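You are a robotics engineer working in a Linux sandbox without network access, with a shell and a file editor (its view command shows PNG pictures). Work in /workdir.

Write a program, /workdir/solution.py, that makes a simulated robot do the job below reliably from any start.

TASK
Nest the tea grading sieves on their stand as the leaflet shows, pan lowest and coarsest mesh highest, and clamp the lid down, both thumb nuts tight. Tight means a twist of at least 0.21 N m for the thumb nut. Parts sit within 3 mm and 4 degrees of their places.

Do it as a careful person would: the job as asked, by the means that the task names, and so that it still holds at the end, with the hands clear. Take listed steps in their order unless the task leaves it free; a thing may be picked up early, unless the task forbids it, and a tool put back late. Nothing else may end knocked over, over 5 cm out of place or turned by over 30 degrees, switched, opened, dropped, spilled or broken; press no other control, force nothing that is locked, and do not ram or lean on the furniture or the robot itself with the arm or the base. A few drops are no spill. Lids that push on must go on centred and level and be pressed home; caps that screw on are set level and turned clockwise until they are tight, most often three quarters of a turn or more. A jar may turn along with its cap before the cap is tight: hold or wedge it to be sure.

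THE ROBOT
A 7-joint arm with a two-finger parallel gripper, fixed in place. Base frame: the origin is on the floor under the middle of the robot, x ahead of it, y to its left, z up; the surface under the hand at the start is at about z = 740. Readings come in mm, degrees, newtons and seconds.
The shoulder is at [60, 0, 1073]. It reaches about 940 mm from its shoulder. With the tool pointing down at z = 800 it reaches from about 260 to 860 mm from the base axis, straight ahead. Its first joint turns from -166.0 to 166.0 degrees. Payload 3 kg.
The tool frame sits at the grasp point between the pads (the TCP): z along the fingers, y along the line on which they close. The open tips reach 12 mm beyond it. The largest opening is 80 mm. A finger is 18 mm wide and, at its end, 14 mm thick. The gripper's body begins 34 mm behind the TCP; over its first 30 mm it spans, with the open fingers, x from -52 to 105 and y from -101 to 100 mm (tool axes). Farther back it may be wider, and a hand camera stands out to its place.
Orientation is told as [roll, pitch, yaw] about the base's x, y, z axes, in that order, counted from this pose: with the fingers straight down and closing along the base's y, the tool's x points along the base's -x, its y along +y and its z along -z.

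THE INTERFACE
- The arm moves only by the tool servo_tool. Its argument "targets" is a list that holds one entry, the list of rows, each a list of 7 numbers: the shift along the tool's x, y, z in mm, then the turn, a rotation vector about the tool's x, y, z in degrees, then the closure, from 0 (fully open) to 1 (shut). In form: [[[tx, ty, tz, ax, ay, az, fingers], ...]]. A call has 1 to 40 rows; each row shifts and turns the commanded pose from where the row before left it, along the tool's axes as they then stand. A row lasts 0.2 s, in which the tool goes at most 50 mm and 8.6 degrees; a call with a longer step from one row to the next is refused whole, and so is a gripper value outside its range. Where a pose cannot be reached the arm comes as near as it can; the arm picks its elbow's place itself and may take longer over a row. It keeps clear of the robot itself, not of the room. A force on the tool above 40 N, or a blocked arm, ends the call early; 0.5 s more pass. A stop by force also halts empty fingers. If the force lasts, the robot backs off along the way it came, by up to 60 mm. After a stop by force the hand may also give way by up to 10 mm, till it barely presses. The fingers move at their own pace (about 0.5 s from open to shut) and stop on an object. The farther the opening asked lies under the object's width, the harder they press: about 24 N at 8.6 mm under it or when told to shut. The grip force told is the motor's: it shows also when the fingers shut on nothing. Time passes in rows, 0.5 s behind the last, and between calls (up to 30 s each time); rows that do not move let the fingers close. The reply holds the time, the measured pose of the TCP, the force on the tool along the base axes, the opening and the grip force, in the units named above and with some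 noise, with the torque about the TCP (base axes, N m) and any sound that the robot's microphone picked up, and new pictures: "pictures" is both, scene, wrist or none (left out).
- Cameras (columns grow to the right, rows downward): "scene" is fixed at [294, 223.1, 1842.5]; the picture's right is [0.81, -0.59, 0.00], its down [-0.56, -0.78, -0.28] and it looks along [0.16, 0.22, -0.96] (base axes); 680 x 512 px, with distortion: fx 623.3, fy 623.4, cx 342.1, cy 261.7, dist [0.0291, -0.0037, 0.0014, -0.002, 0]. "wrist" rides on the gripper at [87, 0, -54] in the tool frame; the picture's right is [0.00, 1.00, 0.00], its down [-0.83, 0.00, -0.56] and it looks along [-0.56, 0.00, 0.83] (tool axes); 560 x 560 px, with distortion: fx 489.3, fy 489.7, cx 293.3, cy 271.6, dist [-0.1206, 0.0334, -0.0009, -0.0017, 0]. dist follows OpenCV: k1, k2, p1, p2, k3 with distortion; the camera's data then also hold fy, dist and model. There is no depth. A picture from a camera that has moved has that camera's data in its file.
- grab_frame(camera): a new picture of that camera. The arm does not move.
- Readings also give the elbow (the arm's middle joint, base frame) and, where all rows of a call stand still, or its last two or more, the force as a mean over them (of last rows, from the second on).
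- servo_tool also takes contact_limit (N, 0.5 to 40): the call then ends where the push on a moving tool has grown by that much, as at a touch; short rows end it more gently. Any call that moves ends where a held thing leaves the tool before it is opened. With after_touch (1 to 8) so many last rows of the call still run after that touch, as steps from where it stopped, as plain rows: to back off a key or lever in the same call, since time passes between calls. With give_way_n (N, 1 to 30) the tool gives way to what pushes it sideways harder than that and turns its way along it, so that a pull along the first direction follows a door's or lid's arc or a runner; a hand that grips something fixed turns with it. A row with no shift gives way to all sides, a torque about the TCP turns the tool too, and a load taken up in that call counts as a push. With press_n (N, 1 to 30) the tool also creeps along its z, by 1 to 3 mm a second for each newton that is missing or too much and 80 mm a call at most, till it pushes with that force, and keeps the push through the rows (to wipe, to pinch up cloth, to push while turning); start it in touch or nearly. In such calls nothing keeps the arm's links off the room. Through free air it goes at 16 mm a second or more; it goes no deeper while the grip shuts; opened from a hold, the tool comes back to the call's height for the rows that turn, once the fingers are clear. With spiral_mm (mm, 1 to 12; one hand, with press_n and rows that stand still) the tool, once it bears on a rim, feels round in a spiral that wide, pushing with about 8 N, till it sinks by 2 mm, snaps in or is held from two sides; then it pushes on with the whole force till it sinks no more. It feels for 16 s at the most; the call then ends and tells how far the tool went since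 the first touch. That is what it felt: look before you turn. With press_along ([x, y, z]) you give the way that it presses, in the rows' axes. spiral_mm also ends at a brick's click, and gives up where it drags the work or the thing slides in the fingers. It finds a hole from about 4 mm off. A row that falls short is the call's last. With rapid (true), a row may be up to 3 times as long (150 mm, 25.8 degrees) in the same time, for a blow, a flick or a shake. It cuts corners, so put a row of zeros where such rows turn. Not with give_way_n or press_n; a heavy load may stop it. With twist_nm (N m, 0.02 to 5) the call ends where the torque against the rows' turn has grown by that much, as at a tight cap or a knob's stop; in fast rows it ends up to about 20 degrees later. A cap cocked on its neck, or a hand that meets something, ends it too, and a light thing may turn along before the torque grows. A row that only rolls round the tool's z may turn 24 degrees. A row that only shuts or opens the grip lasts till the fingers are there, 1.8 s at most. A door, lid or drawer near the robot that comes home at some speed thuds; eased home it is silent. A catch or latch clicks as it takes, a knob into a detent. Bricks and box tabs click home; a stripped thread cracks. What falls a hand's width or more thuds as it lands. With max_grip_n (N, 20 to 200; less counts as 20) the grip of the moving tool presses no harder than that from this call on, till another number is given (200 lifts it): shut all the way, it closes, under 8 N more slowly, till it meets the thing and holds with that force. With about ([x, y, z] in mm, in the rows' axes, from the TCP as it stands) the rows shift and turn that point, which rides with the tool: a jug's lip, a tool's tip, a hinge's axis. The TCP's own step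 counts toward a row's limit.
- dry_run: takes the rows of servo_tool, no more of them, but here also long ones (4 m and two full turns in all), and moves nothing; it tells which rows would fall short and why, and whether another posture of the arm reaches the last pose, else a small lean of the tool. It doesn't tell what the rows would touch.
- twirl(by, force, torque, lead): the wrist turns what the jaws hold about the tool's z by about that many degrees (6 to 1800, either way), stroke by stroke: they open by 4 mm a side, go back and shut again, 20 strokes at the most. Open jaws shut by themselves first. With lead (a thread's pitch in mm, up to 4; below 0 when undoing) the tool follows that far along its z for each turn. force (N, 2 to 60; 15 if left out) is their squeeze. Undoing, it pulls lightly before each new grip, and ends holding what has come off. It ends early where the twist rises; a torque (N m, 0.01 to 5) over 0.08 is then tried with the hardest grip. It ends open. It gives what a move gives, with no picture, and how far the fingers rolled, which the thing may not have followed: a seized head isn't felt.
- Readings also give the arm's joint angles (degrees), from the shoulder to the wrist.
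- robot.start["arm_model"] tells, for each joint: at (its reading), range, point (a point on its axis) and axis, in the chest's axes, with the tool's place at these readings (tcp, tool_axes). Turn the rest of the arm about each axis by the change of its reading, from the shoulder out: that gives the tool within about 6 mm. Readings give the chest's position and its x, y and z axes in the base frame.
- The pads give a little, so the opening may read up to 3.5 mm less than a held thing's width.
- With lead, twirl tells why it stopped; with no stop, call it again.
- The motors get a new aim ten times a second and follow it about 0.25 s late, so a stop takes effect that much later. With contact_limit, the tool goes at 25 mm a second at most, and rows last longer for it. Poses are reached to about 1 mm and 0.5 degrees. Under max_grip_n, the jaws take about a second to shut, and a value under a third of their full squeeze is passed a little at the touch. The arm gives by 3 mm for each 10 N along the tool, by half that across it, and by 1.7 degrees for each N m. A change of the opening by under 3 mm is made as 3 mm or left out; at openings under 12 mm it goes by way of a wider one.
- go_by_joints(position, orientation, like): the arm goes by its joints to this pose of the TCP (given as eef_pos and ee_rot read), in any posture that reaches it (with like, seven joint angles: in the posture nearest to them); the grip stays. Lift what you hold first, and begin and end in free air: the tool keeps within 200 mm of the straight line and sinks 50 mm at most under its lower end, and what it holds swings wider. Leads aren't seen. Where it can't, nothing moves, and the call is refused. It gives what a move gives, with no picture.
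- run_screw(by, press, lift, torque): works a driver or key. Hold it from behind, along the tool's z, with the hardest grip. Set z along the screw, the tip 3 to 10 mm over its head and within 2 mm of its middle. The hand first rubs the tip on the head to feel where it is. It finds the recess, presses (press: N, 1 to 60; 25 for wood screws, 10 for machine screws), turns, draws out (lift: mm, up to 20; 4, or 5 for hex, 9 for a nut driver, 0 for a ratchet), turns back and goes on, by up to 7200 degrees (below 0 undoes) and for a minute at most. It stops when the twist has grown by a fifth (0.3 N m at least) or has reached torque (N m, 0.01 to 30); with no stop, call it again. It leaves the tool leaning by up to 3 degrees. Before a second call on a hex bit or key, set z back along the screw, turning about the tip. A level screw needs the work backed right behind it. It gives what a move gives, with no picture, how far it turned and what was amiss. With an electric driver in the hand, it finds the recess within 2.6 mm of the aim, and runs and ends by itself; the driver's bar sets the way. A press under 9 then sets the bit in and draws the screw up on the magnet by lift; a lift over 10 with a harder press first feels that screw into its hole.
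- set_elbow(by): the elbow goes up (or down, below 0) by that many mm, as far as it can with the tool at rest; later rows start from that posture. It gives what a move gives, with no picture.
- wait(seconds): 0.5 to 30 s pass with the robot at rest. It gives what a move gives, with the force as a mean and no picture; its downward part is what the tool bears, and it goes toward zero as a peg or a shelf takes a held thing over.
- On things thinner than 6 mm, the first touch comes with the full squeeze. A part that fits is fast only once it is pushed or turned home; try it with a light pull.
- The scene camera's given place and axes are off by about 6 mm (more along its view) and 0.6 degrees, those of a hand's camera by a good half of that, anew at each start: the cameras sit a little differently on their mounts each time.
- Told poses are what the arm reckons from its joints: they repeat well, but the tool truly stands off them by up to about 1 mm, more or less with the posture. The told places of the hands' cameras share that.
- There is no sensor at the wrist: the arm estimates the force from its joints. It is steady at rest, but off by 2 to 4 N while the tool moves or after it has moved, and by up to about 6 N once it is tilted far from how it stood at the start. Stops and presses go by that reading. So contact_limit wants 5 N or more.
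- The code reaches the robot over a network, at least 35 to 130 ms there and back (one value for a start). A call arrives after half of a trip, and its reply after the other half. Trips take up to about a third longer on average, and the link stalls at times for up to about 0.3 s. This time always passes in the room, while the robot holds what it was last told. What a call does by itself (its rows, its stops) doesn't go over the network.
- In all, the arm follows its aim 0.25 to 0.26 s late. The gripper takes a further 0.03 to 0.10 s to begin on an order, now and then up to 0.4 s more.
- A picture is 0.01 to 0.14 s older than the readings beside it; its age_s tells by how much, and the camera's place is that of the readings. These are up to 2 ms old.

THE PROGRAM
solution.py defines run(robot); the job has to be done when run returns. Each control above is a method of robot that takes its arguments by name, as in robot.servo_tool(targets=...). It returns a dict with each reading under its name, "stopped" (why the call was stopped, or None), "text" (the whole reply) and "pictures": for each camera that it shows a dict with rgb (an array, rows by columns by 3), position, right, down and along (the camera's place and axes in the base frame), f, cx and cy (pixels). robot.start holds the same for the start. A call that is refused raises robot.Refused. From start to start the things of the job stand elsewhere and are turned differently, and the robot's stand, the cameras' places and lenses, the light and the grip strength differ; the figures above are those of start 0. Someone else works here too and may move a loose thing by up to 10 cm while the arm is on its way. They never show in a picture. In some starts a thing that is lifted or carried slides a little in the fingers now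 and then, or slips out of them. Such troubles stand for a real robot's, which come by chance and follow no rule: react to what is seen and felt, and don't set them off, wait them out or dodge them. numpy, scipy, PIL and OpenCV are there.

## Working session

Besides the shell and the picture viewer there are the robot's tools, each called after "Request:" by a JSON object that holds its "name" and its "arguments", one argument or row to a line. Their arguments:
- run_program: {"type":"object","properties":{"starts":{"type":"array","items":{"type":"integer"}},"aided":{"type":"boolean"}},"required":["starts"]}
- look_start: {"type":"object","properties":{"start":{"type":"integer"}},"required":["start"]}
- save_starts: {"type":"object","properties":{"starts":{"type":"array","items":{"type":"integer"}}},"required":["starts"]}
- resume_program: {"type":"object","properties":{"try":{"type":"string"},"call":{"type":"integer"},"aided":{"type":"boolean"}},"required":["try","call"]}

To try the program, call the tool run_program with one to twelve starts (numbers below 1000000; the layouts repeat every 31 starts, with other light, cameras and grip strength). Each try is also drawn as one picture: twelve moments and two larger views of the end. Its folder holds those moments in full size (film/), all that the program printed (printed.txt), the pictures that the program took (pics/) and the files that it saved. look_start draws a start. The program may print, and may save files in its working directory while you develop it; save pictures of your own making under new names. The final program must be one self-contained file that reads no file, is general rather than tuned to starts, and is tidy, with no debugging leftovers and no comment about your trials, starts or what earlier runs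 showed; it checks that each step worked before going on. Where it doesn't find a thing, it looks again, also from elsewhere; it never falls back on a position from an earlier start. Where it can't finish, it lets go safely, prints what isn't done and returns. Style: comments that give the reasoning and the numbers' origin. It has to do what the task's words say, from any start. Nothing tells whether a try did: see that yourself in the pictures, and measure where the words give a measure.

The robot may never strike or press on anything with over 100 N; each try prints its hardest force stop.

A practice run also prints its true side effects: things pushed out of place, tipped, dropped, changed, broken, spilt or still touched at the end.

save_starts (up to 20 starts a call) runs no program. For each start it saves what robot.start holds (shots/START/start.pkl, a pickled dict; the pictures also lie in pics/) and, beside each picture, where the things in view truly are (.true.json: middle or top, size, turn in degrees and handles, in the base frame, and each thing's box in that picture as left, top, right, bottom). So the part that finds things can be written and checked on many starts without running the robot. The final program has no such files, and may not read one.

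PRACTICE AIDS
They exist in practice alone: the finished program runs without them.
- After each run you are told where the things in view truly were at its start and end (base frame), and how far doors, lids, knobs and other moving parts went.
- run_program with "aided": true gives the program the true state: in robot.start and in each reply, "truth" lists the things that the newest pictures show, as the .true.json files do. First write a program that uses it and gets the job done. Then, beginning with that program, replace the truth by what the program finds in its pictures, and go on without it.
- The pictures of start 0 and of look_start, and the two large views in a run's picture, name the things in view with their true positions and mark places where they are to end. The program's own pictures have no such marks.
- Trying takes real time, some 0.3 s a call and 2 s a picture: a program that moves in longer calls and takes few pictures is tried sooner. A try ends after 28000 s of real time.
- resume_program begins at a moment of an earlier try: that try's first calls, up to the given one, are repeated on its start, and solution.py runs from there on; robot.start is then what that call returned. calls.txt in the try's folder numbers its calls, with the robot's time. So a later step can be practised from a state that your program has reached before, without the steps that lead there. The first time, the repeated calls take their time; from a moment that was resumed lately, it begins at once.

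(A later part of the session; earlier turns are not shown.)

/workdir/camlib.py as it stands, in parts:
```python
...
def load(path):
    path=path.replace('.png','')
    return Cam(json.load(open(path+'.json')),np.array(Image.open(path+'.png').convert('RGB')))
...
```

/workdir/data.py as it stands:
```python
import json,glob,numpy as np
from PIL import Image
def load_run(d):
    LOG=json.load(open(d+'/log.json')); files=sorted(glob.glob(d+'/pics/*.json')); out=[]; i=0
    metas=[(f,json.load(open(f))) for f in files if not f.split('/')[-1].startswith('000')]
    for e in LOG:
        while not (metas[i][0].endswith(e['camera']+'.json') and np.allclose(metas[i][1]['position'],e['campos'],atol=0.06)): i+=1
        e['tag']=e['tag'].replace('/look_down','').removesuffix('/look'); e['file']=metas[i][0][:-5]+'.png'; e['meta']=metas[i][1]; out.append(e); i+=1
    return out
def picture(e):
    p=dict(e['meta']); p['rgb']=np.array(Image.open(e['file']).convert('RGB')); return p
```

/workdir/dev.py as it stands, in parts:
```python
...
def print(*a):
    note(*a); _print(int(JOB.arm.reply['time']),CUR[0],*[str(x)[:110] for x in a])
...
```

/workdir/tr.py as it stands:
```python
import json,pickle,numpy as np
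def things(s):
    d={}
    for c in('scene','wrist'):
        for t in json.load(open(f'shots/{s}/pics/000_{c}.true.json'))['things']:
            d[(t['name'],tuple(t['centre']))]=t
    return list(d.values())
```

```bash
cd /workdir && cat src/f_eyes.py; cat dev.py off.py build.py ed.py; ls; ls runs 2>/dev/null | tail -30
```

```text
# ----------------------------------------------------------------------------------------------
# Keeping track of things
# ----------------------------------------------------------------------------------------------
BAND_HUES = {"red": 5.0, "orange": 23.0, "yellow": 44.0, "green": 120.0, "blue": -141.0}
KINDS = ("bar", "lid", "pan", "sieve", "nut")
REACHES = (9.0, 5.0, 2.0, 1.0, 0.8, 0.6)
SEEN = 0.42     # the least score of a fit: a part in plain view scores 0.6 to 0.9, a mistake under 0.3

# How far a pose may be off, as shifts along and turns about its own axes.
STANDING = (8.0, 8.0, 0.2, 0.05, 0.05, 4.0)
LOOSE = (12.0, 12.0, 12.0, 10.0, 10.0, 6.0)
ON_STUD = (0.7, 0.7, 5.0, 2.0, 2.0, 1.0)
HELD = (4.0, 1.5, 6.0, 1.5, 4.0, 2.0)       # in the tool's axes: the pads fix y, but a part can slide and swing


def measure(view, kind, pose, spread, shifts=((0, 0, 0),), held=Pose([0, 0, 0])):
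    """The score and the pose of the best of the fits that begin at these shifts from a pose.

    For a part in the hand, `pose` is the tool's and `held` the part's pose in it.
    """
    def fitted(start, reaches):
        numbers, score = fit(kind, lambda six: [(view, start.nudged(six) @ held)], spread, reaches)
        return score, start.nudged(numbers)

    # A pose that is nearly right is best fitted from close by, where no other edge can draw it away.
    best = fitted(pose, REACHES[2:])
    for shift in shifts:
        best = max(best, fitted(pose @ Pose(shift), REACHES), key=lambda result: result[0])
    # A fit is held back a little towards where it began, so the best one is begun anew.
    score, pose = max(best, fitted(best[1], REACHES[1:]), key=lambda result: result[0])
    return score, pose @ held


def name_of(view, kind, pose):
    """A sieve is named by the hue of the strongest colours on its bands."""
    if kind != "sieve":
        return kind
    eye = pose.local(view.pose.p)
    points = pose.apply(np.vstack([arc(eye, RING_RADIUS, z, "near").points for z in (15, 19, 23)]
                                  + [arc(eye, RING_INSIDE, np.mean(INNER_BAND), "inside").points]))
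    hues, saturations = view.sample("hue", points), np.nan_to_num(view.sample("saturation", points))
    hues = hues[saturations > max(0.15, np.percentile(saturations, 60))]
    votes = {colour: (np.abs(wrap(hues - hue)) < (9.0 if 0 < hue < 60 else 30.0)).sum()
             for colour, hue in BAND_HUES.items()}
    colour = max(votes, key=votes.get)
    return f"{colour} sieve" if votes[colour] > max(10, 0.6 * len(hues)) else kind


class Eyes:
    def __init__(self, robot, arm, room):
        self.robot, self.arm, self.room = robot, arm, room
        self.mount = np.zeros(6)    # how the hand's camera really sits, against its given pose
        self.table = None           # the table's colour in the hand's camera
        self.scene = None           # the scene camera's latest picture
        self.scene_shift = np.zeros(3)
        self.calibrated = False

    def look(self):
        view = View(self.robot.grab_frame(camera="wrist")["pictures"]["wrist"])
        view.pose = view.told.nudged(self.mount)
        view.hide_fingers(self.arm.pose, self.arm.width)
        view.classify(table_colour(view) if self.table is None else self.table)
        return view

    def look_down(self):
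        self.scene = view = View(self.robot.grab_frame(camera="scene")["pictures"]["scene"])
        view.pose = view.told.shifted(self.scene_shift)
        view.hide(arm_spheres(self.arm.kin, self.arm.reply["joint angles"]))
        view.classify(table_colour(view))
        return view

    def cover_posts(self, view):
        for side in (-1, 1):
            post = np.vstack([circle(POST_RADIUS + 1, z, 8) for z in (PLATE_HEIGHT, POST_SHOULDER)]
                             + [circle(STUD_RADIUS + 1, STUD_TOP, 8)])
            view.cover(self.room.stand.apply(post + [0, side * POST_OFFSET, 0]))

    def cover_stack(self, view):
        for part in self.room.parts:
            if part.placed:
                view.cover(part.pose.apply(part.outline()))

    # ---- the stand ---------------------------------------------------------------------------
    def spot_stand(self, view):
        """Its rough pose, or None. It looks the same from both sides, so x is taken away from the robot."""
        for pose in detect(view, "stand"):
            away = self.arm.kin.azimuth(pose.p)
            return upright(pose.p, away + wrap(pose.yaw - away, 180.0))
        return None

    def calibrate(self, views):
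        """Views from all round give the stand's pose and the mount of the hand's camera together."""
        self.table = np.median([table_colour(view) for view in views], axis=0)
        for view in views:
            view.classify(self.table)
        spotted = [pose for pose in map(self.spot_stand, views) if pose and gap(pose.p, self.room.stand.p) < 120.0]
        if not spotted:
            raise Trouble("the stand is not in the hand's pictures")
        rough = upright(np.median([pose.p for pose in spotted], axis=0), np.median([pose.yaw for pose in spotted]))

        def arrange(numbers):
            for view in views:
                view.pose = view.told.nudged(numbers[:6])
            return [(view, rough @ upright([*numbers[6:8], 0], numbers[8])) for view in views]

        numbers, score = fit("stand", arrange, (4, 4, 4, 0.5, 0.5, 0.5, 20, 20, 5), (14, 8, 4, 2.5, 2, 1.5, 1.5))
        if score < 0.5:
            raise Trouble("the stand could not be measured")
        self.mount, self.room.stand, self.calibrated = numbers[:6], arrange(numbers)[0][1], True
        # The scene camera is off by a centimetre or two at the table; the stand shows by how much.
        seen = self.spot_stand(self.scene)
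        if seen and gap(seen.p, self.room.stand.p) < 50.0:
            self.scene_shift = self.scene_shift + self.room.stand.p - seen.p
            self.scene.pose = self.scene.told.shifted(self.scene_shift)
        leaflets = (detect_leaflet(view, self.room.stand) for view in [self.scene] + views)
        self.room.leaflet = next((pose for pose in leaflets if pose), None)

    def follow_stand(self, view):
        """Measures the stand again and takes the stack along if it has been moved. Returns whether it is seen."""
        self.cover_stack(view)
        score, pose = measure(view, "stand", self.room.stand, STANDING)
        if score < SEEN:
            score, pose = measure(view, "stand", self.spot_stand(view) or self.room.stand, STANDING)
        change = upright(at_height(pose.p, TABLE), pose.yaw) @ self.room.stand.inverse()
        if score >= SEEN and (gap(pose.p, self.room.stand.p) > 1.5 or pose.angle_to(self.room.stand) > 0.8):
            self.room.stand = change @ self.room.stand
            for part in self.room.parts:
                if part.placed:
                    part.pose = change @ part.pose
        return score >= SEEN

    # ---- loose things ------------------------------------------------------------------------
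    def take_stock(self, view):
        """Enters what a picture roughly shows and is not yet known; a closer look confirms it later."""
        self.cover_stack(view)
        for kind in KINDS:
            for pose in detect(view, kind):
                new = Part(kind, pose)
                if not any(new.overlaps(part) for part in self.room.parts):
                    self.room.parts.append(new)

    def guess(self, name):
        """A loose part of this name, else a sieve whose colour has not been seen yet, else None.

        The one nearest to the stand comes first, since it gets harder to reach as the stand fills.
        """
        loose = sorted((part for part in self.room.parts if not part.placed),
                       key=lambda part: gap(part.pose.p, self.room.stand.p))
        named = [part for part in loose if part.name == name]
        return next(iter(named or [part for part in loose if name.endswith(part.name)]), None)

    def observe(self, view):
        """Enters the parts in a picture from high up, in place of what was believed of them. Returns them."""
        self.cover_posts(view)
        self.cover_stack(view)
        seen = []
        for kind in KINDS:
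            for rough in detect(view, kind, 420.0):
                levels = (TABLE, TABLE + REST_HEIGHT) if kind == "bar" else (TABLE,)
                score, pose = max((measure(view, kind, rough.at(z), STANDING) for z in levels), key=lambda m: m[0])
                part = Part(kind, pose)
                if score < 0.55:
                    # It may have been dropped onto the edge of something.
                    other, pose = measure(view, kind, rough, LOOSE, grid([-8, 8], [-8, 8], [10]))
                    if other > max(score + 0.15, 0.55) and TABLE - 3.0 < pose.p[2] < TABLE + 45.0:
                        score, part.pose = other, pose
                if score >= SEEN and part.shown(view) > 0.7 and not any(part.overlaps(p) for p in seen):
                    part.name = name_of(view, kind, part.pose)
                    seen.append(part)
        placed = {part.name for part in self.room.parts if part.placed and part.kind != "nut"}
        seen = [part for part in seen if part.name not in placed | {"sieve"}]

        def outdated(old):
            bare = np.nan_to_num(view.sample("table", old.pose.apply(old.outline()))).mean() > 0.8
            return bare or any(old.overlaps(new) or old.name == new.name != "nut" for new in seen)

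        self.room.parts = seen + [old for old in self.room.parts
                                  if old.placed or old.kind == "rest" or not outdated(old)]
        # The bar's rest is hidden under it, and stays behind when the bar is taken.
        if not any(part.kind == "rest" for part in self.room.parts):
            self.room.parts += [Part("rest", part.pose.at(TABLE)) for part in seen
                                if part.kind == "bar" and part.pose.p[2] > TABLE + REST_HEIGHT / 2]
        return seen

    def locate(self, part, view, spread=STANDING, shifts=((0, 0, 0),)):
        """Measures a part near its believed pose. Returns whether it is there."""
        score, pose = measure(view, part.kind, part.pose, spread, shifts)
        there = score >= SEEN and name_of(view, part.kind, pose) == part.name
        if there:
            part.pose = pose
        return there

    def in_hand(self, part, held):
        """The pose of a part in the hand; it may have slid down since it was `held`."""
        tool = self.arm.pose
        score, pose = measure(self.look(), part.kind, tool, HELD, grid([0], [0], [0, 4, 8, 12]), held)
        if score < 0.3:
            raise Trouble(f"the {part.name} sits askew in the hand")
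        return tool.inverse() @ pose

    def bare_spot(self, part, now):
        """The nearest place for a part where the table is bare and the hand has room on all sides."""
        room = self.room
        x, y, _ = SIZES[part.kind]
        area = grid(np.linspace(-x - 45, x + 45, 9), np.linspace(-y - 40, y + 40, 19), [0])
        cloud = room.cloud(part)[:, :3]
        spots = [(gap(p, now.p) + 0.5 * abs(twist) + 3.0 * max(0.0, 290.0 - gap(p, room.stand.p)), p, twist)
                 for p in WORK_AREA[::3] for twist in (range(-90, 90, 30) if part.kind == "bar" else [0])
                 if 380.0 < gap(p, room.kin.shoulder) < 680.0 and gap(p, room.stand.p) > 220.0]
        for _, p, twist in sorted(spots, key=lambda spot: spot[0]):
            pose = upright(p, now.yaw + twist)
            if (np.nan_to_num(self.scene.sample("table", pose.apply(area))).mean() > 0.985
                    and part.distance(pose.local(cloud) * [1, 1, 0]).min() > 35.0):
                return pose
        raise Trouble(f"there is no bare spot for the {part.name}")
import json,traceback
np.set_printoptions(precision=1,suppress=True,linewidth=200)
KIND={'brass pan':'pan','sieve lid':'lid','thumb nut':'nut','clamp bar':'bar'}
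TW=[None]; LOG=[]; JOB=None; CUR=['']; TRUTH=[[]]; DETAIL=[]
_print=print
def note(*a):
    DETAIL.append(f"{JOB.arm.reply['time']:7.1f} "+' '.join(str(x) for x in a)); open('detail.txt','w').write('\n'.join(DETAIL)+'\n')
def print(*a):
    note(*a); _print(int(JOB.arm.reply['time']),CUR[0],*[str(x)[:110] for x in a])
class Tap:
    def __init__(s,robot): s.r=robot; s.start=robot.start; s.Refused=robot.Refused
    def __getattr__(s,n): return getattr(s.r,n)
    def twirl(s,**k):
        TW[0]=s.r.twirl(**k); return TW[0]
    def grab_frame(s,camera):
        g=s.r.grab_frame(camera=camera); arm=JOB.arm; r=arm.reply; TRUTH[0]=g.get('truth',[])
        fr=[f.name for f in traceback.extract_stack()][:-1]; tag='/'.join(fr[fr.index('persist')+1:]) if 'persist' in fr else ''
        LOG.append(dict(tag=tag,camera=camera,time=r['time'],p=arm.pose.p.tolist(),R=arm.pose.R.tolist(),truth=TRUTH[0],q=r['joint angles'],width=r['width'],part=CUR[0],campos=list(g['pictures'][camera]['position']),
            mount=JOB.eyes.mount.tolist(),table=None if JOB.eyes.table is None else JOB.eyes.table.tolist(),stand=JOB.room.stand and [*JOB.room.stand.p.tolist(),JOB.room.stand.yaw],
            parts=[(p.name,p.placed,p.pose.p.tolist(),p.pose.R.tolist()) for p in JOB.room.parts],held=JOB.load and (JOB.grip.held.p.tolist(),JOB.grip.held.R.tolist())))
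        json.dump(LOG,open('log.json','w')); note('  pic',len(LOG)-1,tag)
        return g
def err(name,kind,pose):
    mid=pose.apply([0,0,SIZES[kind][2]/2]); l=[t for t in TRUTH[0] if KIND.get(t['name'],t['name'])==name]
    if not l: return ''
    t=min(l,key=lambda t:np.linalg.norm(mid-t['centre'])); return f"ERR {mid-t['centre']} truetilt {t['tilt']}"
def hook(cls,name,after,before=None):
    f=getattr(cls,name)
    def g(self,*a,**k):
        if before: before(self,*a,**k)
        r=f(self,*a,**k); after(self,r,*a,**k); return r
    setattr(cls,name,g)
LAST=[0]
_measure=measure
def measure(*a,**k):
    r=_measure(*a,**k); LAST[0]=r[0]; return r
hook(Eyes,'locate',lambda s,r,part,*a:note('  locate',part.name,r,f'{LAST[0]:.2f}',part.pose.p,f'tilt {part.pose.tilt:.1f}','in stand',s.room.stand.local(part.pose.p),err(part.name,part.kind,part.pose)))
hook(Eyes,'in_hand',lambda s,r,part,held:note('  in_hand',part.name,f'{LAST[0]:.2f}','change',(held.inverse()@r).p,f'{held.angle_to(r):.1f}deg w',s.arm.width,err(part.name,part.kind,s.arm.pose@r)))
hook(Eyes,'observe',lambda s,r,v:note('  observe',[f'{p.name} {p.pose.p} {p.pose.tilt:.0f} {err(p.name,p.kind,p.pose)}' for p in r]))
hook(Eyes,'take_stock',lambda s,r,v:note('  stock',[f'{p.name} {p.pose.p[:2].round()}' for p in s.room.parts if not p.placed]))
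hook(Eyes,'calibrate',lambda s,r,v:note('  stand',s.room.stand.p,round(s.room.stand.yaw,1),'mount',s.mount,'shift',s.scene_shift,'leaflet',s.room.leaflet and s.room.stand.local(s.room.leaflet.p)))
hook(Eyes,'follow_stand',lambda s,r,v:note('  follow',r,f'{LAST[0]:.2f}',s.room.stand.p,round(s.room.stand.yaw,1)))
hook(Job,'find',lambda s,r,n:note('found',n,r.pose.p),lambda s,n:CUR.__setitem__(0,n))
hook(Job,'pick',lambda s,r,p,**k:note('picked',p.name,f'room {s.grip.room:.0f} lean {s.grip.pose.tilt:.0f} roll {s.arm.kin.roll(s.grip.pose):.0f}'))
hook(Job,'release',lambda s,r:note('released at',s.arm.pose.p))
hook(Arm,'feel',lambda s,r,by,*a:note('  feel',by[2].round(1),r,'z',s.pose.p[2]))
hook(Arm,'twirl',lambda s,r,a,o:note('  twirl',round(a),r,s.pose.p,f'tilt {s.pose.tilt:.1f}',[TW[0].get(k) for k in('fingers rolled','strokes','joint angles','stopped')],'squeeze',s.squeeze))
def _sent(s,st,poses,**o):
    if st and 'as much as was asked' not in st or 'press_n' in o: note('  STOP',s.reply['text'].replace('\n',' | '))
    if 'press_n' in o: _print(int(s.reply['time']),CUR[0],'spiral')
hook(Arm,'send',_sent)
_init=Job.__init__
def init(s,robot):
    global JOB
    JOB=s; _init(s,Tap(robot))
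Job.__init__=init
import sys,time,pickle,json,glob
from data import *
exec(''.join(open(f).read() for f in sorted(glob.glob('src/[a-f]_*.py'))))
np.set_printoptions(precision=2,suppress=True,linewidth=200)
KIND={'brass pan':'pan','sieve lid':'lid','thumb nut':'nut','clamp bar':'bar'}
RUNS=sorted(d[:-9] for d in glob.glob('runs/*/log.json'))
def tool(e): return Pose(e['p'],e['R'])
def view(e,table=None,mount=None):
    v=View(picture(e)); v.hide_fingers(tool(e),e['width'])
    if mount is not None: v.pose=v.told.nudged(mount)
    if table is not None: v.classify(table)
    return v
def tpose(t):
    foot=[*t['centre'][:2],t['foot_top_z'][0]]
    if t['name']=='sieve stand': return upright(foot,bearing(foot)+wrap(t['yaw']+90-bearing(foot),180))
    return upright(foot,t['yaw']+90 if t['name']=='clamp bar' else 0)
def draw(v,pose,model,k=1,reach=3):
    im=cv2.resize(v.rgb.astype(np.uint8),None,fx=k,fy=k,interpolation=cv2.INTER_CUBIC)
    P,px,n,f,num=find_edges(v,pose,model(pose.local(v.pose.p)),reach)
    for u,x in zip(px,f): cv2.circle(im,tuple(int(round((c+.5)*k-.5)) for c in u),1,(0,255,0) if abs(x)<1.5 else (255,0,0),-1)
    return im[...,::-1]

class Fake:
    pass
def eyes_for(d):
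    st=pickle.load(open('shots/0/start.pkl','rb')); arm=Fake(); arm.kin=Kinematics(st); room=Room(arm.kin); robot=Fake(); E=Eyes(robot,arm,room)
    def at(e):
        arm.pose=tool(e); arm.width=e['width']; arm.reply={'joint angles':e['q']}; robot.grab_frame=lambda camera:{'pictures':{camera:picture(e)}}
    return E,at
def tname(t): return KIND.get(t['name'],t['name'])
def restore(d,e):
    """Eyes and room as they were at a logged picture."""
    E,at=eyes_for(d); at(e); E.mount=np.array(e['mount']); E.table=None if e['table'] is None else np.array(e['table'])
    if e['stand']: E.room.stand=upright(e['stand'][:3],e['stand'][3])
    for n,placed,p,R in e['parts']:
        q=Part(n.split()[-1],Pose(p,R)); q.name=n; q.placed=placed; E.room.parts.append(q)
    return E
import sys,glob
src=''.join(open(f).read() for f in sorted(glob.glob('src/*.py')))
for f in sys.argv[1:]: src+='\n\n'+open(f).read()
compile(src,'solution.py','exec'); open('solution.py','w').write(src); print(len(src.splitlines()),'lines')
import os; os.chdir('/workdir')
def sub(p,a,b):
    s=open(p).read(); assert s.count(a)==1,(p,a,s.count(a)); open(p,'w').write(s.replace(a,b))
TODO.txt
b1.txt
b2.txt
build.py
bundle.py
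cal.pkl
cal1.0.pkl
cal2.2.pkl
camlib.py
data.py
dbg.py
dbg1.py
dbg2.py
dbg3.py
dbg4.py
dev.py
dev_stub.py
e1.py
e2.py
e3.py
e4.py
e5.py
e6.py
e7.py
e8.py
e_fit_tags.bak
ed.py
g_job_old.bak
lib0.py
lib1.py
off.py
offplan.py
pics
runs
sheet.py
shots
solution.py
src
st1.py
start0
summary.py
t_17.py
t_17b.py
t_cal.py
t_col.py
t_det.py
t_eyes.py
t_fp.py
t_hue.py
t_leaf.py
t_leaf2.py
t_moves.py
t_nut.py
t_obs.py
t_park.py
t_post.py
t_prof.py
t_search.py
t_shift.py
t_show.py
t_stand.py
t_w.py
t_wrist.py
tr.py
v
019_start56
019_start58
020_start62
020_start63
020_start64
020_start65
020_start66
020_start67
020_start68
020_start69
020_start70
020_start71
020_start87
020_start89
021_start62
022_start62
023_start62
024_start62
025_start101
025_start102
025_start110
025_start72
025_start73
025_start74
025_start75
025_start76
025_start77
025_start91
025_start92
025_start93
```

```bash
cd /workdir && cat runs/025_start92/printed.txt | tail -30; grep -n "" runs/025_start92/detail.txt | sed -n '/found nut/,$p' | head -80 | cut -c1-260; tail -5 runs/025_start92/calls.txt
```

```text
240 orange sieve Trouble: stopped in row 6: the held thing left the tool; the commanded pose is now the measured one
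422 nut Trouble: stopped in row 15: the held thing left the tool; the commanded pose is now the measured one
484 nut Trouble: the nut sits askew in the hand
507 nut Trouble: the nut has moved
526 nut Trouble: the nut has moved
547 nut Trouble: the nut has moved
567 nut Trouble: the nut has moved
588 nut Trouble: the nut has moved
609 nut Trouble: the nut has moved
629 nut Trouble: the nut has moved
633 nut Not done: put the left nut on, tighten the right nut, tighten the left nut
181:  401.9 found nut [407.5  15.2 740. ]
182:  410.1   pic 65 fit_nut/assemble/g/pick/look
183:  410.1   locate nut True 0.87 [407.5  15.1 740. ] tilt 0.0 in stand [-245.9  -98.5   -0. ] ERR [-0.5 -0.9  0.5] truetilt 0
184:  412.0   pic 66 fit_nut/assemble/g/pick/look
185:  412.0   locate nut True 0.86 [407.9  15.6 739.9] tilt 0.0 in stand [-245.4  -98.    -0.1] ERR [-0.1 -0.4  0.4] truetilt 0
186:  415.9   feel -24.0 False z 756.3
187:  418.4   pic 67 fit_nut/assemble/g/pick/g/in_hand/look
188:  418.4   in_hand nut 0.77 change [-0.9 -0.5  0.3] 0.7deg w 31.7 ERR [-0.9 -1.2  0.6] truetilt 0
189:  418.4 picked nut room 50 lean 0 roll -45
190:  422.2   STOP time: 422.2 | eef_pos: [520.1, 51.2, 918.8] | ee_rot: [0.1, -0.7, 51.1] | wrist_force: [-1.6, -1.9, -0.3] | moment: [0.25, -0.09, 0.04] | width: 0.0 | finger_force: 16.9 | joint angles: [5.3, 0.0, 1.0, 144.3, 0.9, 35.2, -45.5] | elbow: [141.
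191:  422.2 Trouble: stopped in row 15: the held thing left the tool; the commanded pose is now the measured one
192:  424.4 released at [520.2  51.2 918.8]
193:  428.6   pic 68 look_at/look
194:  428.6   follow True 0.71 [636.2 148.8 740. ] 8.5
195:  431.8   pic 69 fit_nut/assemble/g/find/confirm/look_at/look
196:  431.8   observe ['nut [519.3  51.4 740. ] 0 ERR [-0.7 -0.6  0.5] truetilt 0']
197:  431.8 found nut [519.3  51.4 740. ]
198:  440.0   pic 70 fit_nut/assemble/g/pick/look
199:  440.0   locate nut True 0.87 [519.4  51.3 740. ] tilt 0.0 in stand [-129.9  -79.2   -0. ] ERR [-0.6 -0.7  0.5] truetilt 0
200:  441.9   pic 71 fit_nut/assemble/g/pick/look
201:  441.9   locate nut True 0.86 [519.5  51.7 739.9] tilt 0.0 in stand [-129.8  -78.8   -0.1] ERR [-0.5 -0.3  0.4] truetilt 0
202:  445.8   feel -24.0 False z 756.4
203:  448.4   pic 72 fit_nut/assemble/g/pick/g/in_hand/look
204:  448.4   in_hand nut 0.78 change [-1.1 -0.4  0.7] 0.6deg w 31.7 ERR [-1.3 -0.4  0.5] truetilt 0
205:  448.4 picked nut room 23 lean 0 roll -45
206:  453.4   pic 73 fit_nut/assemble/insert/g/in_hand/look
207:  453.4   in_hand nut 0.68 change [-0.3  0.2  0.3] 0.1deg w 31.7 ERR [-0.8 -0.5  1. ] truetilt 1
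208:  458.3   feel -33.5 True z 961.4
209:  459.9 released at [649.   69.8 961.3]
210:  461.3   pic 74 fit_nut/assemble/look
211:  461.3   locate nut True 0.80 [648.3  70.  944.9] tilt 0.6 in stand [  0.3 -79.7 204.9] ERR [-0.6  0.1 -0.6] truetilt 0
212:  466.5   pic 75 fit_nut/assemble/g/find/confirm/look_at/look
213:  466.5   observe ['nut [ 576.8 -334.6  740. ] 0 ERR [-1.2 -0.6  0.5] truetilt 0']
214:  466.5 found nut [ 576.8 -334.6  740. ]
215:  474.6   pic 76 fit_nut/assemble/g/pick/look
216:  474.6   locate nut True 0.83 [ 576.8 -334.7  740. ] tilt 0.0 in stand [-130.1 -469.5   -0. ] ERR [-1.2 -0.7  0.5] truetilt 0
217:  476.5   pic 77 fit_nut/assemble/g/pick/look
218:  476.5   locate nut True 0.86 [ 577.  -334.9  740. ] tilt 0.0 in stand [-129.9 -469.7   -0. ] ERR [-1.  -0.9  0.5] truetilt 0
219:  482.0   feel -24.0 False z 756.0
220:  484.5   pic 78 fit_nut/assemble/g/pick/g/in_hand/look
221:  484.5 Trouble: the nut sits askew in the hand
222:  485.1   STOP time: 485.1 | eef_pos: [577.0, -334.6, 800.3] | ee_rot: [-0.1, -0.1, 12.2] | wrist_force: [-1.6, -2.0, -0.6] | mean force: [-1.49, -2.03, -0.54] | moment: [0.34, -0.12, 0.09] | width: 0.0 | finger_force: 19.0 | joint angles: [-32.6, 35.1, -0
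223:  486.6 released at [ 577.  -334.6  800.2]
224:  493.0   pic 79 look_at/look
225:  493.0   follow True 0.68 [636.2 148.8 740. ] 8.5
226:  497.0   pic 80 fit_nut/assemble/g/find/confirm/look_at/look
227:  497.0   observe ['nut [ 603.2 -367.8  740. ] 0 ERR [0.2 2.2 0.5] truetilt 180']
228:  497.0 found nut [ 603.2 -367.8  740. ]
229:  505.1   pic 81 fit_nut/assemble/g/pick/look
230:  505.1   locate nut True 0.45 [ 598.8 -371.5  740. ] tilt 0.0 in stand [-113.7 -509.1   -0. ] ERR [-4.2 -1.5  0.5] truetilt 180
231:  507.1   pic 82 fit_nut/assemble/g/pick/look
232:  507.1   locate nut False 0.32 [ 598.8 -371.5  740. ] tilt 0.0 in stand [-113.7 -509.1   -0. ] ERR [-4.2 -1.5  0.5] truetilt 180
233:  507.1 Trouble: the nut has moved
234:  513.0   pic 83 look_at/look
235:  513.0   follow True 0.69 [636.2 148.8 740. ] 8.5
236:  516.2   pic 84 fit_nut/assemble/g/find/confirm/look_at/look
237:  516.2   observe ['nut [ 603.5 -368.4  740. ] 0 ERR [0.5 1.6 0.5] truetilt 180']
238:  516.2 found nut [ 603.5 -368.4  740. ]
239:  524.4   pic 85 fit_nut/assemble/g/pick/look
240:  524.4   locate nut True 0.47 [ 598.7 -371.6  740. ] tilt 0.0 in stand [-113.8 -509.2   -0. ] ERR [-4.3 -1.6  0.5] truetilt 180
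241:  526.4   pic 86 fit_nut/assemble/g/pick/look
242:  526.4   locate nut False 0.29 [ 598.7 -371.6  740. ] tilt 0.0 in stand [-113.8 -509.2   -0. ] ERR [-4.3 -1.6  0.5] truetilt 180
243:  526.4 Trouble: the nut has moved
244:  533.0   pic 87 look_at/look
245:  533.0   follow True 0.69 [636.2 148.8 740. ] 8.5
246:  536.2   pic 88 fit_nut/assemble/g/find/confirm/look_at/look
247:  536.2   observe ['nut [ 603.7 -368.4  740. ] 0 ERR [0.7 1.6 0.5] truetilt 180']
248:  536.2 found nut [ 603.7 -368.4  740. ]
249:  545.1   pic 89 fit_nut/assemble/g/pick/look
250:  545.1   locate nut True 0.46 [ 598.6 -371.4  740. ] tilt 0.0 in stand [-113.9 -509.    -0. ] ERR [-4.4 -1.4  0.5] truetilt 180
251:  547.1   pic 90 fit_nut/assemble/g/pick/look
252:  547.1   locate nut False 0.30 [ 598.6 -371.4  740. ] tilt 0.0 in stand [-113.9 -509.    -0. ] ERR [-4.4 -1.4  0.5] truetilt 180
253:  547.1 Trouble: the nut has moved
254:  553.7   pic 91 look_at/look
255:  553.7   follow True 0.70 [636.2 148.8 740. ] 8.5
256:  557.7   pic 92 fit_nut/assemble/g/find/confirm/look_at/look
257:  557.7   observe ['nut [ 603.5 -368.1  740. ] 0 ERR [0.5 1.9 0.5] truetilt 180']
258:  557.7 found nut [ 603.5 -368.1  740. ]
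259:  565.9   pic 93 fit_nut/assemble/g/pick/look
260:  565.9   locate nut True 0.45 [ 598.8 -371.5  740. ] tilt 0.0 in stand [-113.8 -509.1   -0. ] ERR [-4.2 -1.5  0.5] truetilt 180
384 628.0 s servo_tool
385 628.1 s grab_frame
386 629.9 s servo_tool
387 630.0 s grab_frame
388 633.7 s servo_tool
```

```bash
cd /workdir && cat runs/025_start102/printed.txt | tail -22; grep -n "" runs/025_start102/detail.txt | sed -n '/found yellow/,$p' | head -40 | cut -c1-300; cat data.py; cat TODO.txt
```

```text
186 yellow sieve Trouble: the yellow sieve has moved
197 yellow sieve Trouble: there is no room to grip the yellow sieve
204 yellow sieve Trouble: there is no room to grip the yellow sieve
211 yellow sieve Trouble: there is no room to grip the yellow sieve
218 yellow sieve Trouble: there is no room to grip the yellow sieve
225 yellow sieve Trouble: there is no room to grip the yellow sieve
231 yellow sieve Trouble: there is no room to grip the yellow sieve
238 yellow sieve Trouble: there is no room to grip the yellow sieve
238 yellow sieve Not done: nest the yellow sieve, nest the orange sieve, nest the red sieve, nest the lid, put the bar on, put 
80:  175.3 found yellow sieve [789.2 449.6 740. ]
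81:  184.6   pic 30 stack/assemble/g/pick/look
82:  184.6   locate yellow sieve True 0.91 [788.6 449.1 740.5] tilt 0.0 in stand [128.3 335.1   0.5] ERR [-0.4  1.1  0.5] truetilt 0
83:  186.6   pic 31 stack/assemble/g/pick/look
84:  186.6   locate yellow sieve False 0.00 [788.6 449.1 740.5] tilt 0.0 in stand [128.3 335.1   0.5] ERR [-86.4   2.1   0.5] truetilt 0
85:  186.6 Trouble: the yellow sieve has moved
86:  193.2   pic 32 look_at/look
87:  193.2   follow True 0.73 [660.1 114.2 740. ] -0.0
88:  196.4   pic 33 stack/assemble/g/find/confirm/look_at/look
89:  196.4   observe ['yellow sieve [875.4 448.7 740. ] 0 ERR [0.4 1.7 0. ] truetilt 0', 'red sieve [573.4 315.7 740.1] 0 ERR [1.4 0.7 0.1] truetilt 0']
90:  197.7   pic 34 stack/assemble/g/find/confirm/look_at/look
91:  197.7   observe ['yellow sieve [875.5 448.6 740. ] 0 ERR [0.5 1.6 0. ] truetilt 0', 'red sieve [573.7 315.6 740. ] 0 ERR [1.7 0.6 0. ] truetilt 0']
92:  197.7 found yellow sieve [875.5 448.6 740. ]
93:  197.7 Trouble: there is no room to grip the yellow sieve
94:  201.3   pic 35 look_at/look
95:  201.3   follow True 0.75 [660.1 114.2 740. ] -0.0
96:  204.5   pic 36 stack/assemble/g/find/confirm/look_at/look
97:  204.5   observe ['yellow sieve [875.8 448.4 740. ] 0 ERR [0.8 1.4 0. ] truetilt 0', 'red sieve [573.6 315.5 740.1] 0 ERR [1.6 0.5 0.1] truetilt 0']
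98:  204.5 found yellow sieve [875.8 448.4 740. ]
99:  204.5 Trouble: there is no room to grip the yellow sieve
100:  208.1   pic 37 look_at/look
101:  208.1   follow True 0.73 [660.1 114.2 740. ] -0.0
102:  211.3   pic 38 stack/assemble/g/find/confirm/look_at/look
103:  211.3   observe ['yellow sieve [875.8 448.5 740. ] 0 ERR [0.8 1.5 0. ] truetilt 0', 'red sieve [573.6 315.5 740.1] 0 ERR [1.6 0.5 0.1] truetilt 0']
104:  211.3 found yellow sieve [875.8 448.5 740. ]
105:  211.3 Trouble: there is no room to grip the yellow sieve
106:  214.9   pic 39 look_at/look
107:  214.9   follow True 0.74 [660.1 114.2 740. ] -0.0
108:  218.1   pic 40 stack/assemble/g/find/confirm/look_at/look
109:  218.1   observe ['yellow sieve [875.7 448.6 740.1] 0 ERR [0.7 1.6 0.1] truetilt 0', 'red sieve [573.7 315.7 740.1] 0 ERR [1.7 0.7 0.1] truetilt 0']
110:  218.1 found yellow sieve [875.7 448.6 740.1]
111:  218.1 Trouble: there is no room to grip the yellow sieve
112:  221.8   pic 41 look_at/look
113:  221.8   follow True 0.73 [660.1 114.2 740. ] -0.0
114:  225.1   pic 42 stack/assemble/g/find/confirm/look_at/look
115:  225.1   observe ['yellow sieve [875.4 448.5 740. ] 0 ERR [0.4 1.5 0. ] truetilt 0', 'red sieve [573.3 315.5 740.1] 0 ERR [1.3 0.5 0.1] truetilt 0']
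116:  225.1 found yellow sieve [875.4 448.5 740. ]
117:  225.1 Trouble: there is no room to grip the yellow sieve
118:  228.6   pic 43 look_at/look
119:  228.6   follow True 0.73 [660.1 114.2 740. ] -0.0
import json,glob,numpy as np
from PIL import Image
def load_run(d):
    LOG=json.load(open(d+'/log.json')); files=sorted(glob.glob(d+'/pics/*.json')); out=[]; i=0
    metas=[(f,json.load(open(f))) for f in files if not f.split('/')[-1].startswith('000')]
    for e in LOG:
        while not (metas[i][0].endswith(e['camera']+'.json') and np.allclose(metas[i][1]['position'],e['campos'],atol=0.06)): i+=1
        e['tag']=e['tag'].replace('/look_down','').removesuffix('/look'); e['file']=metas[i][0][:-5]+'.png'; e['meta']=metas[i][1]; out.append(e); i+=1
    return out
def picture(e):
    p=dict(e['meta']); p['rgb']=np.array(Image.open(e['file']).convert('RGB')); return p
- layout 17: nut behind right post, no grip with conservative wrist model
- check colour<->mesh order in all layouts
```

```bash
cd /workdir && head -50 lib1.py; echo ------; cat e8.py | head -40; grep -n "49[0-9]\.\|48[0-9]\." runs/025_start92/calls.txt; grep -n "18[4-9]\.\|19[0-9]\." runs/025_start102/calls.txt; cat t_moves.py
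```

```text
import numpy as np, cv2, pickle
from scipy.spatial.transform import Rotation as Rot
np.set_printoptions(precision=2,suppress=True)
R0=np.diag([-1.,1.,-1.])
def rpy2R(r): return Rot.from_euler('xyz',r,degrees=True).as_matrix()@R0
def Rz(a): return Rot.from_euler('z',a,degrees=True).as_matrix()
def Ry(a): return Rot.from_euler('y',a,degrees=True).as_matrix()
def Rx(a): return Rot.from_euler('x',a,degrees=True).as_matrix()
def down(yaw,pitch=0): return Rz(yaw)@Ry(pitch)@R0
def unit(a): return np.array([np.cos(np.radians(a)),np.sin(np.radians(a)),0])
def at(p,z): return np.array([p[0],p[1],z],float)
class Arm:
    def __init__(s,robot):
        s.r=robot; s.take(robot.start); s.grip=1-robot.start['width']/80 if robot.start['finger_force']<5 else 1.; s.grip=max(0,s.grip); s.sync()
    def sync(s): s.pc=s.p.copy(); s.Rc=s.R.copy()
    def take(s,rep):
        s.rep=rep; s.p=np.array(rep['eef_pos'],float); s.R=rpy2R(rep['ee_rot']); return rep
    def rows(s,p,R,step=45,rstep=8):
        d=np.asarray(p,float)-s.pc; rv=Rot.from_matrix(s.Rc.T@R).as_rotvec(degrees=True)
        n=max(1,int(np.ceil(max(np.linalg.norm(d)/step,np.linalg.norm(rv)/rstep))))
        out=[];Rc=s.Rc.copy();dR=Rot.from_rotvec(rv/n,degrees=True).as_matrix()
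        for i in range(n):
            out.append([*map(float,Rc.T@d/n),*map(float,rv/n),s.grip]);Rc=Rc@dR
        return out
    def say(s,tag):
        rep=s.rep
        print(tag,'t',rep['time'],s.p,'err',s.p-s.pc,Rot.from_matrix(s.R@s.Rc.T).as_rotvec(degrees=True).round(1),rep['stopped'],'F',rep.get('mean force',rep['wrist_force']),'M',rep['moment'],'w',rep['width'],rep['finger_force'])
    def move(s,p,R=None,step=45,rstep=8,still=0,**kw):
        R=s.Rc if R is None else R
        rows=s.rows(p,R,step,rstep)+[[0,0,0,0,0,0,s.grip]]*still
        while len(rows)>40:
            s.take(s.r.servo_tool(targets=[rows[:40]]));rows=rows[40:]
        rep=s.take(s.r.servo_tool(targets=[rows],**kw)); s.pc=np.array(p,float); s.Rc=R.copy()
        s.say('move')
        if rep['stopped'] or 'press_n' in kw: print(rep['text']); s.sync()
        return rep
    def setgrip(s,g,n=3,**kw):
        s.grip=float(g)
        rep=s.take(s.r.servo_tool(targets=[[[0,0,0,0,0,0,s.grip]]*n],**kw)); s.say('grip')
        return rep
    def look(s,target,dist,yaw,pitch=0,**kw):
        R=down(yaw,pitch); al=R@np.array([-0.5627,0,0.8267]); cam=np.asarray(target,float)-dist*al
        return s.move(cam-R@np.array([87,0,-54.]),R,still=2,**kw)
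def truth(a,name,cam='scene'):
    r=a.r.grab_frame(camera=cam)
    l=[t for t in r['truth'] if t['name']==name]
    print('  truth',[(t['name'],t['centre'],t['tilt'],t['yaw']) for t in l])
    return l
def R2rpy(R): return [float(v) for v in Rot.from_matrix(R@R0).as_euler('xyz',degrees=True)]
class Kin:
------
def yaw(a):
    r=a.r.grab_frame(camera='wrist'); l=[t for t in r['truth'] if t['name']=='thumb nut']
    t=min(l,key=lambda t:np.hypot(*(np.array(t['centre'][:2])-a.p[:2]))); a.lid=[t['centre'][:2] for t in r['truth'] if t['name'] in('sieve lid','sieve stand')]; return t['yaw']
def run(robot):
    a=Arm(robot); a.say=lambda t:None
    y0=yaw(a)+13; p=np.array([601.0,492.4,954.0]); R=down(42.3+45)
    x=lambda:(y0-yaw(a)+180)%360-180
    print('q',a.rep['joint angles'],a.rep['elbow'],a.p)
    for i in range(2):
        r=a.take(robot.set_elbow(by=300)); print('elbow',r['joint angles'],r['elbow'],a.p,r['stopped'],r['time'])
    def home():
        a.sync(); a.setgrip(0.45); a.move(p,R,still=2)
        for i in range(2): a.move(a.pc+0.8*(p-a.p)*[1,1,0],R,still=2)
    home(); print('q',a.rep['joint angles'],a.p)
    for k in range(16):
        tq=(0.35,0.45)[k%2]
        r=a.take(robot.twirl(by=-(40+13*k%50),force=60,torque=0.6,lead=-1.25)); home(); x0=x(); m=r['stopped']
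        t=a.rep['time']; r=a.take(robot.twirl(by=100,force=25,torque=tq,lead=1.25))
        print(x0,m and m[:20],'|',tq,r['fingers rolled'],r['strokes'],r['stopped'] and r['stopped'][-30:],np.round(r['joint angles'])[[2,6]],round(r['time']-t),x(),a.lid)
        home()
        if abs(a.rep['joint angles'][2])>35: a.take(robot.set_elbow(by=300)); home()
305:305 482.0 s servo_tool
306:306 483.1 s servo_tool
307:307 484.5 s servo_tool
308:308 484.6 s grab_frame
309:309 485.1 s servo_tool
310:310 486.6 s servo_tool
311:311 490.2 s servo_tool
312:312 493.0 s go_by_joints
313:313 493.1 s grab_frame
314:314 497.0 s go_by_joints
315:315 497.1 s grab_frame
113:113 184.6 s servo_tool
114:114 184.7 s grab_frame
115:115 186.6 s servo_tool
116:116 186.8 s grab_frame
117:117 190.2 s servo_tool
118:118 193.2 s go_by_joints
119:119 193.3 s grab_frame
120:120 196.4 s go_by_joints
121:121 196.6 s grab_frame
122:122 197.7 s go_by_joints
123:123 197.8 s grab_frame
import json,numpy as np,glob
for d in sorted(glob.glob('runs/*/log.json')):
    L=json.load(open(d)); pos={}
    for e in L:
        for t in e['truth']:
            n=t['name']
            if n in('thumb nut','leaflet','bar rest','clamp bar'): continue
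            c=np.array(t['centre'])
            if n in pos and c[2]<760 and pos[n][0][2]<760 and np.hypot(*(c-pos[n][0])[:2])>25 and e['width']>15 and '/pick' in e['tag']:
                r=lambda p:np.hypot(p[0]-60,p[1])
                print(d[5:-9],n,e['time'],pos[n][0],c,'moved',round(np.hypot(*(c-pos[n][0])[:2])),'r',round(r(pos[n][0])),'->',round(r(c)))
            pos[n]=(c,e['time'])
```

```bash
cd /workdir && cat > t_far.py <<'E'
import json,glob,numpy as np
rows={}
for s in range(31):
    T=json.load(open(glob.glob(f'shots/{s}/pics/*scene.true.json')[0]))
    T=T if isinstance(T,list) else T.get('things',T)
    for t in T:
        c=t.get('centre') or t.get('middle')
        rows.setdefault(t['name'],[]).append(round(float(np.hypot(c[0]-60,c[1]))))
for k,v in rows.items(): print(k,len(v),sorted(v)[:3],sorted(v)[-8:])
E
python t_far.py; grep -h "left the tool\|askew\|has moved" runs/0[12][0-9]_*/printed.txt | grep -v "^5[0-9][0-9] nut\|^6[0-9][0-9] nut" | sed 's/^[0-9]* //; s/stopped in row [0-9]*: //; s/; the comm.*//' | sort | uniq -c
```

```text
sieve stand 31 [531, 550, 561] [691, 701, 714, 714, 716, 728, 729, 745]
brass pan 31 [578, 622, 638] [852, 856, 857, 871, 871, 881, 890, 890]
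blue sieve 31 [422, 584, 621] [740, 754, 762, 770, 780, 791, 799, 805]
green sieve 31 [249, 281, 300] [612, 617, 623, 631, 643, 675, 691, 737]
yellow sieve 31 [728, 729, 739] [850, 855, 862, 865, 865, 867, 867, 875]
orange sieve 31 [496, 510, 543] [761, 761, 773, 774, 774, 783, 807, 817]
red sieve 31 [338, 356, 364] [589, 601, 602, 610, 635, 646, 649, 679]
sieve lid 31 [375, 470, 501] [661, 665, 672, 675, 687, 691, 692, 737]
clamp bar 31 [386, 401, 414] [547, 548, 550, 553, 583, 592, 597, 606]
thumb nut 62 [297, 303, 305] [721, 735, 736, 738, 785, 792, 794, 803]
bar rest 24 [386, 414, 419] [525, 540, 543, 547, 548, 550, 583, 597]
      1   STOP time: 111.5 | eef_pos: [642.7, 103.8, 808.2] | ee_rot: [0.1, -0.1, -69.0] | wrist_force: [1.1, -0.6, -0.3] | moment: [0.13, 0.24, 0.09] | width: 0.0 | finger_force: 20.2 | joint angles: [10.8, 31.1, -0.7, 117.7, 0.6, 31.1, 78.7] | elbow: [289.8, 43.1, 1300.9] | joints allow a turn about the tool's z of: [80.0, -330.0] | chest position: [-0.1, 0.0, 1072.8] | chest axes: [[1.0, 0.0, 0.0], [0.0, 1.0, 0.0], [0.0, 0.0, 1.0]] | the held thing left the tool
      1   STOP time: 147.1 | eef_pos: [357.9, 138.1, 808.0] | ee_rot: [0.2, 0.0, -13.0] | wrist_force: [0.3, 2.0, 1.2] | moment: [-0.05, -0.05, -0.11] | width: 0.0 | finger_force: 22.1 | joint angles: [22.3, 3.8, 2.5, 168.0, 0.1, 8.1, 37.7] | elbow: [153.7, 42.2, 1383.0] | joints allow a turn about the tool's z of: [90.0, -300.0] | chest position: [-0.1, -0.0, 1073.1] | chest axes: [[1.0, 0.0, 0.0], [0.0, 1.0, 0.0], [0.0, 0.0, 1.0]] | the held thing left the tool
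      1   STOP time: 218.3 | eef_pos: [625.8, 289.6, 808.4] | ee_rot: [0.0, 0.1, 116.6] | wrist_force: [0.8, 0.9, 2.0] | moment: [0.04, 0.08, -0.11] | width: 0.0 | finger_force: 26.8 | joint angles: [27.0, 36.7, 0.1, 107.2, -0.3, 36.1, -89.2] | elbow: [287.0, 116.0, 1277.0] | joints allow a turn about the tool's z of: [240.0, -150.0] | chest position: [-0.0, -0.2, 1073.0] | chest axes: [[1.0, 0.0, 0.0001], [0.0, 1.0, 0.0001], [-0.0001, -0.0001, 1.0]] | the held thing left the tool
      1   STOP time: 232.5 | eef_pos: [623.5, -326.6, 808.1] | ee_rot: [0.0, -0.1, -26.8] | wrist_force: [-0.1, 0.5, 0.0] | moment: [0.18, -0.12, 0.1] | width: 0.0 | finger_force: 20.4 | joint angles: [-26.9, 38.8, -3.4, 103.4, 3.5, 37.8, -5.5] | elbow: [292.1, -123.1, 1267.0] | joints allow a turn about the tool's z of: [150.0, -230.0] | chest position: [-0.0, 0.1, 1072.8] | chest axes: [[1.0, 0.0, 0.0], [0.0, 1.0, -0.0001], [0.0, 0.0001, 1.0]] | the held thing left the tool
      1   STOP time: 398.6 | eef_pos: [524.1, 169.9, 799.4] | ee_rot: [-0.1, 0.1, 64.9] | wrist_force: [-1.2, -0.2, 0.5] | moment: [-0.05, -0.29, -0.09] | width: 0.0 | finger_force: 30.4 | joint angles: [18.2, 21.6, 1.7, 137.6, -2.3, 20.8, -43.0] | elbow: [242.9, 61.8, 1335.9] | joints allow a turn about the tool's z of: [210.0, -210.0] | chest position: [0.2, 0.0, 1072.9] | chest axes: [[1.0, -0.0001, 0.0], [0.0001, 1.0, 0.0], [0.0, 0.0, 1.0]] | the held thing left the tool
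      2 blue sieve Trouble: the blue sieve has moved
      1 green sieve Trouble: the green sieve has moved
      1 green sieve Trouble: the green sieve sits askew in the hand
      3 green sieve Trouble: the held thing left the tool
      4 lid Trouble: the held thing left the tool
      3 nut Trouble: the held thing left the tool
      1 nut Trouble: the nut sits askew in the hand
      5 orange sieve Trouble: the held thing left the tool
      2 pan Trouble: the pan has moved
      4 red sieve Trouble: the held thing left the tool
      1 red sieve Trouble: the red sieve has moved
      2 the blue sieve has moved; trying again
      5 the held thing left the tool
      1 the pan has moved; trying again
      1 yellow sieve Trouble: the held thing left the tool
      6 yellow sieve Trouble: the yellow sieve has moved
```

```bash
cd /workdir && python t_moves.py; cat offplan.py | head -60
```

```text
013_start41 blue sieve 102.3 [326. 327. 756.] [316. 400. 756.] moved 74 r 422 -> 475
013_start42 brass pan 60.9 [ 704. -510.  756.] [ 760. -518.  756.] moved 57 r 821 -> 871
013_start45 blue sieve 104.3 [617. 307. 756.] [558. 299. 756.] moved 60 r 636 -> 581
014_start48 blue sieve 116.8 [415. 648. 756.] [487. 680. 756.] moved 79 r 739 -> 803
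014_start52 yellow sieve 191.7 [741. 364. 756.] [684. 370. 756.] moved 57 r 772 -> 725
017_start53 blue sieve 111.1 [437. 672. 756.] [376. 643. 756.] moved 68 r 771 -> 716
017_start54 green sieve 140.4 [ 634. -225.  756.] [ 562. -190.  756.] moved 80 r 617 -> 537
017_start59 brass pan 78.7 [ 734. -426.  756.] [ 724. -493.  756.] moved 68 r 797 -> 827
020_start64 brass pan 78.2 [ 421. -663.  756.] [ 457. -715.  756.] moved 63 r 755 -> 818
020_start65 yellow sieve 184.4 [155. 801. 756.] [213. 798. 756.] moved 58 r 807 -> 813
020_start68 red sieve 291.9 [435. 262. 756.] [475. 231. 756.] moved 51 r 457 -> 475
025_start101 yellow sieve 199.8 [301. 687. 756.] [291. 746. 756.] moved 60 r 728 -> 781
025_start102 yellow sieve 186.6 [789. 448. 756.] [875. 447. 756.] moved 86 r 856 -> 930
025_start73 yellow sieve 189.8 [835. 161. 756.] [756. 122. 756.] moved 88 r 792 -> 707
025_start91 yellow sieve 194.4 [643. 507. 756.] [682. 455. 756.] moved 65 r 773 -> 771
import sys,time,pickle
from tr import things
exec(''.join(open(f'src/{f}.py').read() for f in ('a_base','b_arm','c_plan','d_see')))
np.set_printoptions(precision=0,suppress=True)
KIND={'brass pan':'pan','sieve lid':'lid','thumb nut':'nut','clamp bar':'bar'}
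def named(room,n): return [p for p in room.parts if p.name==n][0]
def setup(s,leaf=False):
    st=pickle.load(open(f'shots/{s}/start.pkl','rb')); room=Room(Kinematics(st)); T=things(s)
    for t in T:
        foot=[*t['centre'][:2],t['foot_top_z'][0]]; n=t['name']
        if n=='sieve stand':
            room.stand=upright(foot,bearing(foot)+wrap(t['yaw']+90-bearing(foot),180))
        elif n=='clamp bar':
            room.parts+=[Part('bar',upright(foot,t['yaw']+90)),Part('rest',upright(at_height(foot,TABLE),t['yaw']+90))]
        elif n in('bar rest','leaflet'): pass
        else:
            p=Part(KIND.get(n,'sieve'),upright(foot)); p.name=KIND.get(n,n); room.parts.append(p)
    if leaf:
        v=View(st['pictures']['scene']); v.hide(arm_spheres(room.kin,st['joint angles']))
        P=grid(np.arange(-200,1000,15),np.arange(-950,950,15),[TABLE]); r=np.hypot(P[:,0]-60,P[:,1]); P=P[(r>300)&(r<850)]
        v.classify(table_colour(v,P)); f=detect(v,'stand',(-200,-950),(1000,950))
        if f: v.pose=v.pose.shifted(room.stand.p-f[0][1].p)
        room.leaflet=detect_leaflet(v,room.stand)[1]
    return room
if __name__=='__main__':
  for s in map(int,sys.argv[1:]):
    room=setup(s,True); t0=time.time(); out=f'{s}:'
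    bar=named(room,'bar'); g=room.best(room.bar_grips(bar,(0,15,-15,30,-30,50,-50)),room.cloud(bar)); out+=f' bar {g and round(room.way_clearance(room.column(g.pose),46,room.cloud(bar)))}'
    room.parts.remove(bar)
    def go(part,g,foot,roll,op):
        cloud=room.cloud(part); n=part.name
        if g is None: return f' | {n} NONE'
        pl=room.best(room.placings(part,g.held,foot,roll if roll is not None else room.kin.roll(g.pose),g.opening),cloud)
        out=f' | {n[:3]} t{g.pose.tilt:.0f} c{room.way_clearance(room.column(g.pose),g.opening,cloud):.0f} q{room.kin.roll(g.pose):.0f}'
        if pl is None: return out+' NOPLACE'
        out+=f'>{room.kin.roll(pl.pose):.0f} c{room.way_clearance(room.column(pl.pose),g.opening,cloud):.0f}'
        try:
            w=room.carry(room.above(g.pose,g.pose.p[2]+44),pl.pose,part,g.held,op); out+='' if max(p.p[2] for p in w)<1000 else ' HIGH'
        except Trouble: out+=' NOWAY'
        return out
    for lev,n in enumerate(STACK):
        part=named(room,n); cloud=room.cloud(part)
        g=room.best(room.ring_grips(part) if n!='lid' else room.round_grips(part,26,62,-45),cloud)
        out+=go(part,g,room.seat(lev).shifted(UP*(SKIRT+6)),None,3 if n!='lid' else 42); part.pose=room.seat(lev)
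    room.parts.append(Part('bar',room.stand.shifted(UP*188)))
    for side,part in zip((-1,1),[p for p in room.parts if p.kind=='nut']):
        g=room.best(room.round_grips(part,16,52,-45),room.cloud(part)); out+=go(part,g,room.stud(side).shifted(UP*8),None,30); part.pose=room.stud(side).shifted(-UP*21)
    print(out,f'{time.time()-t0:.0f}s',flush=True)
```

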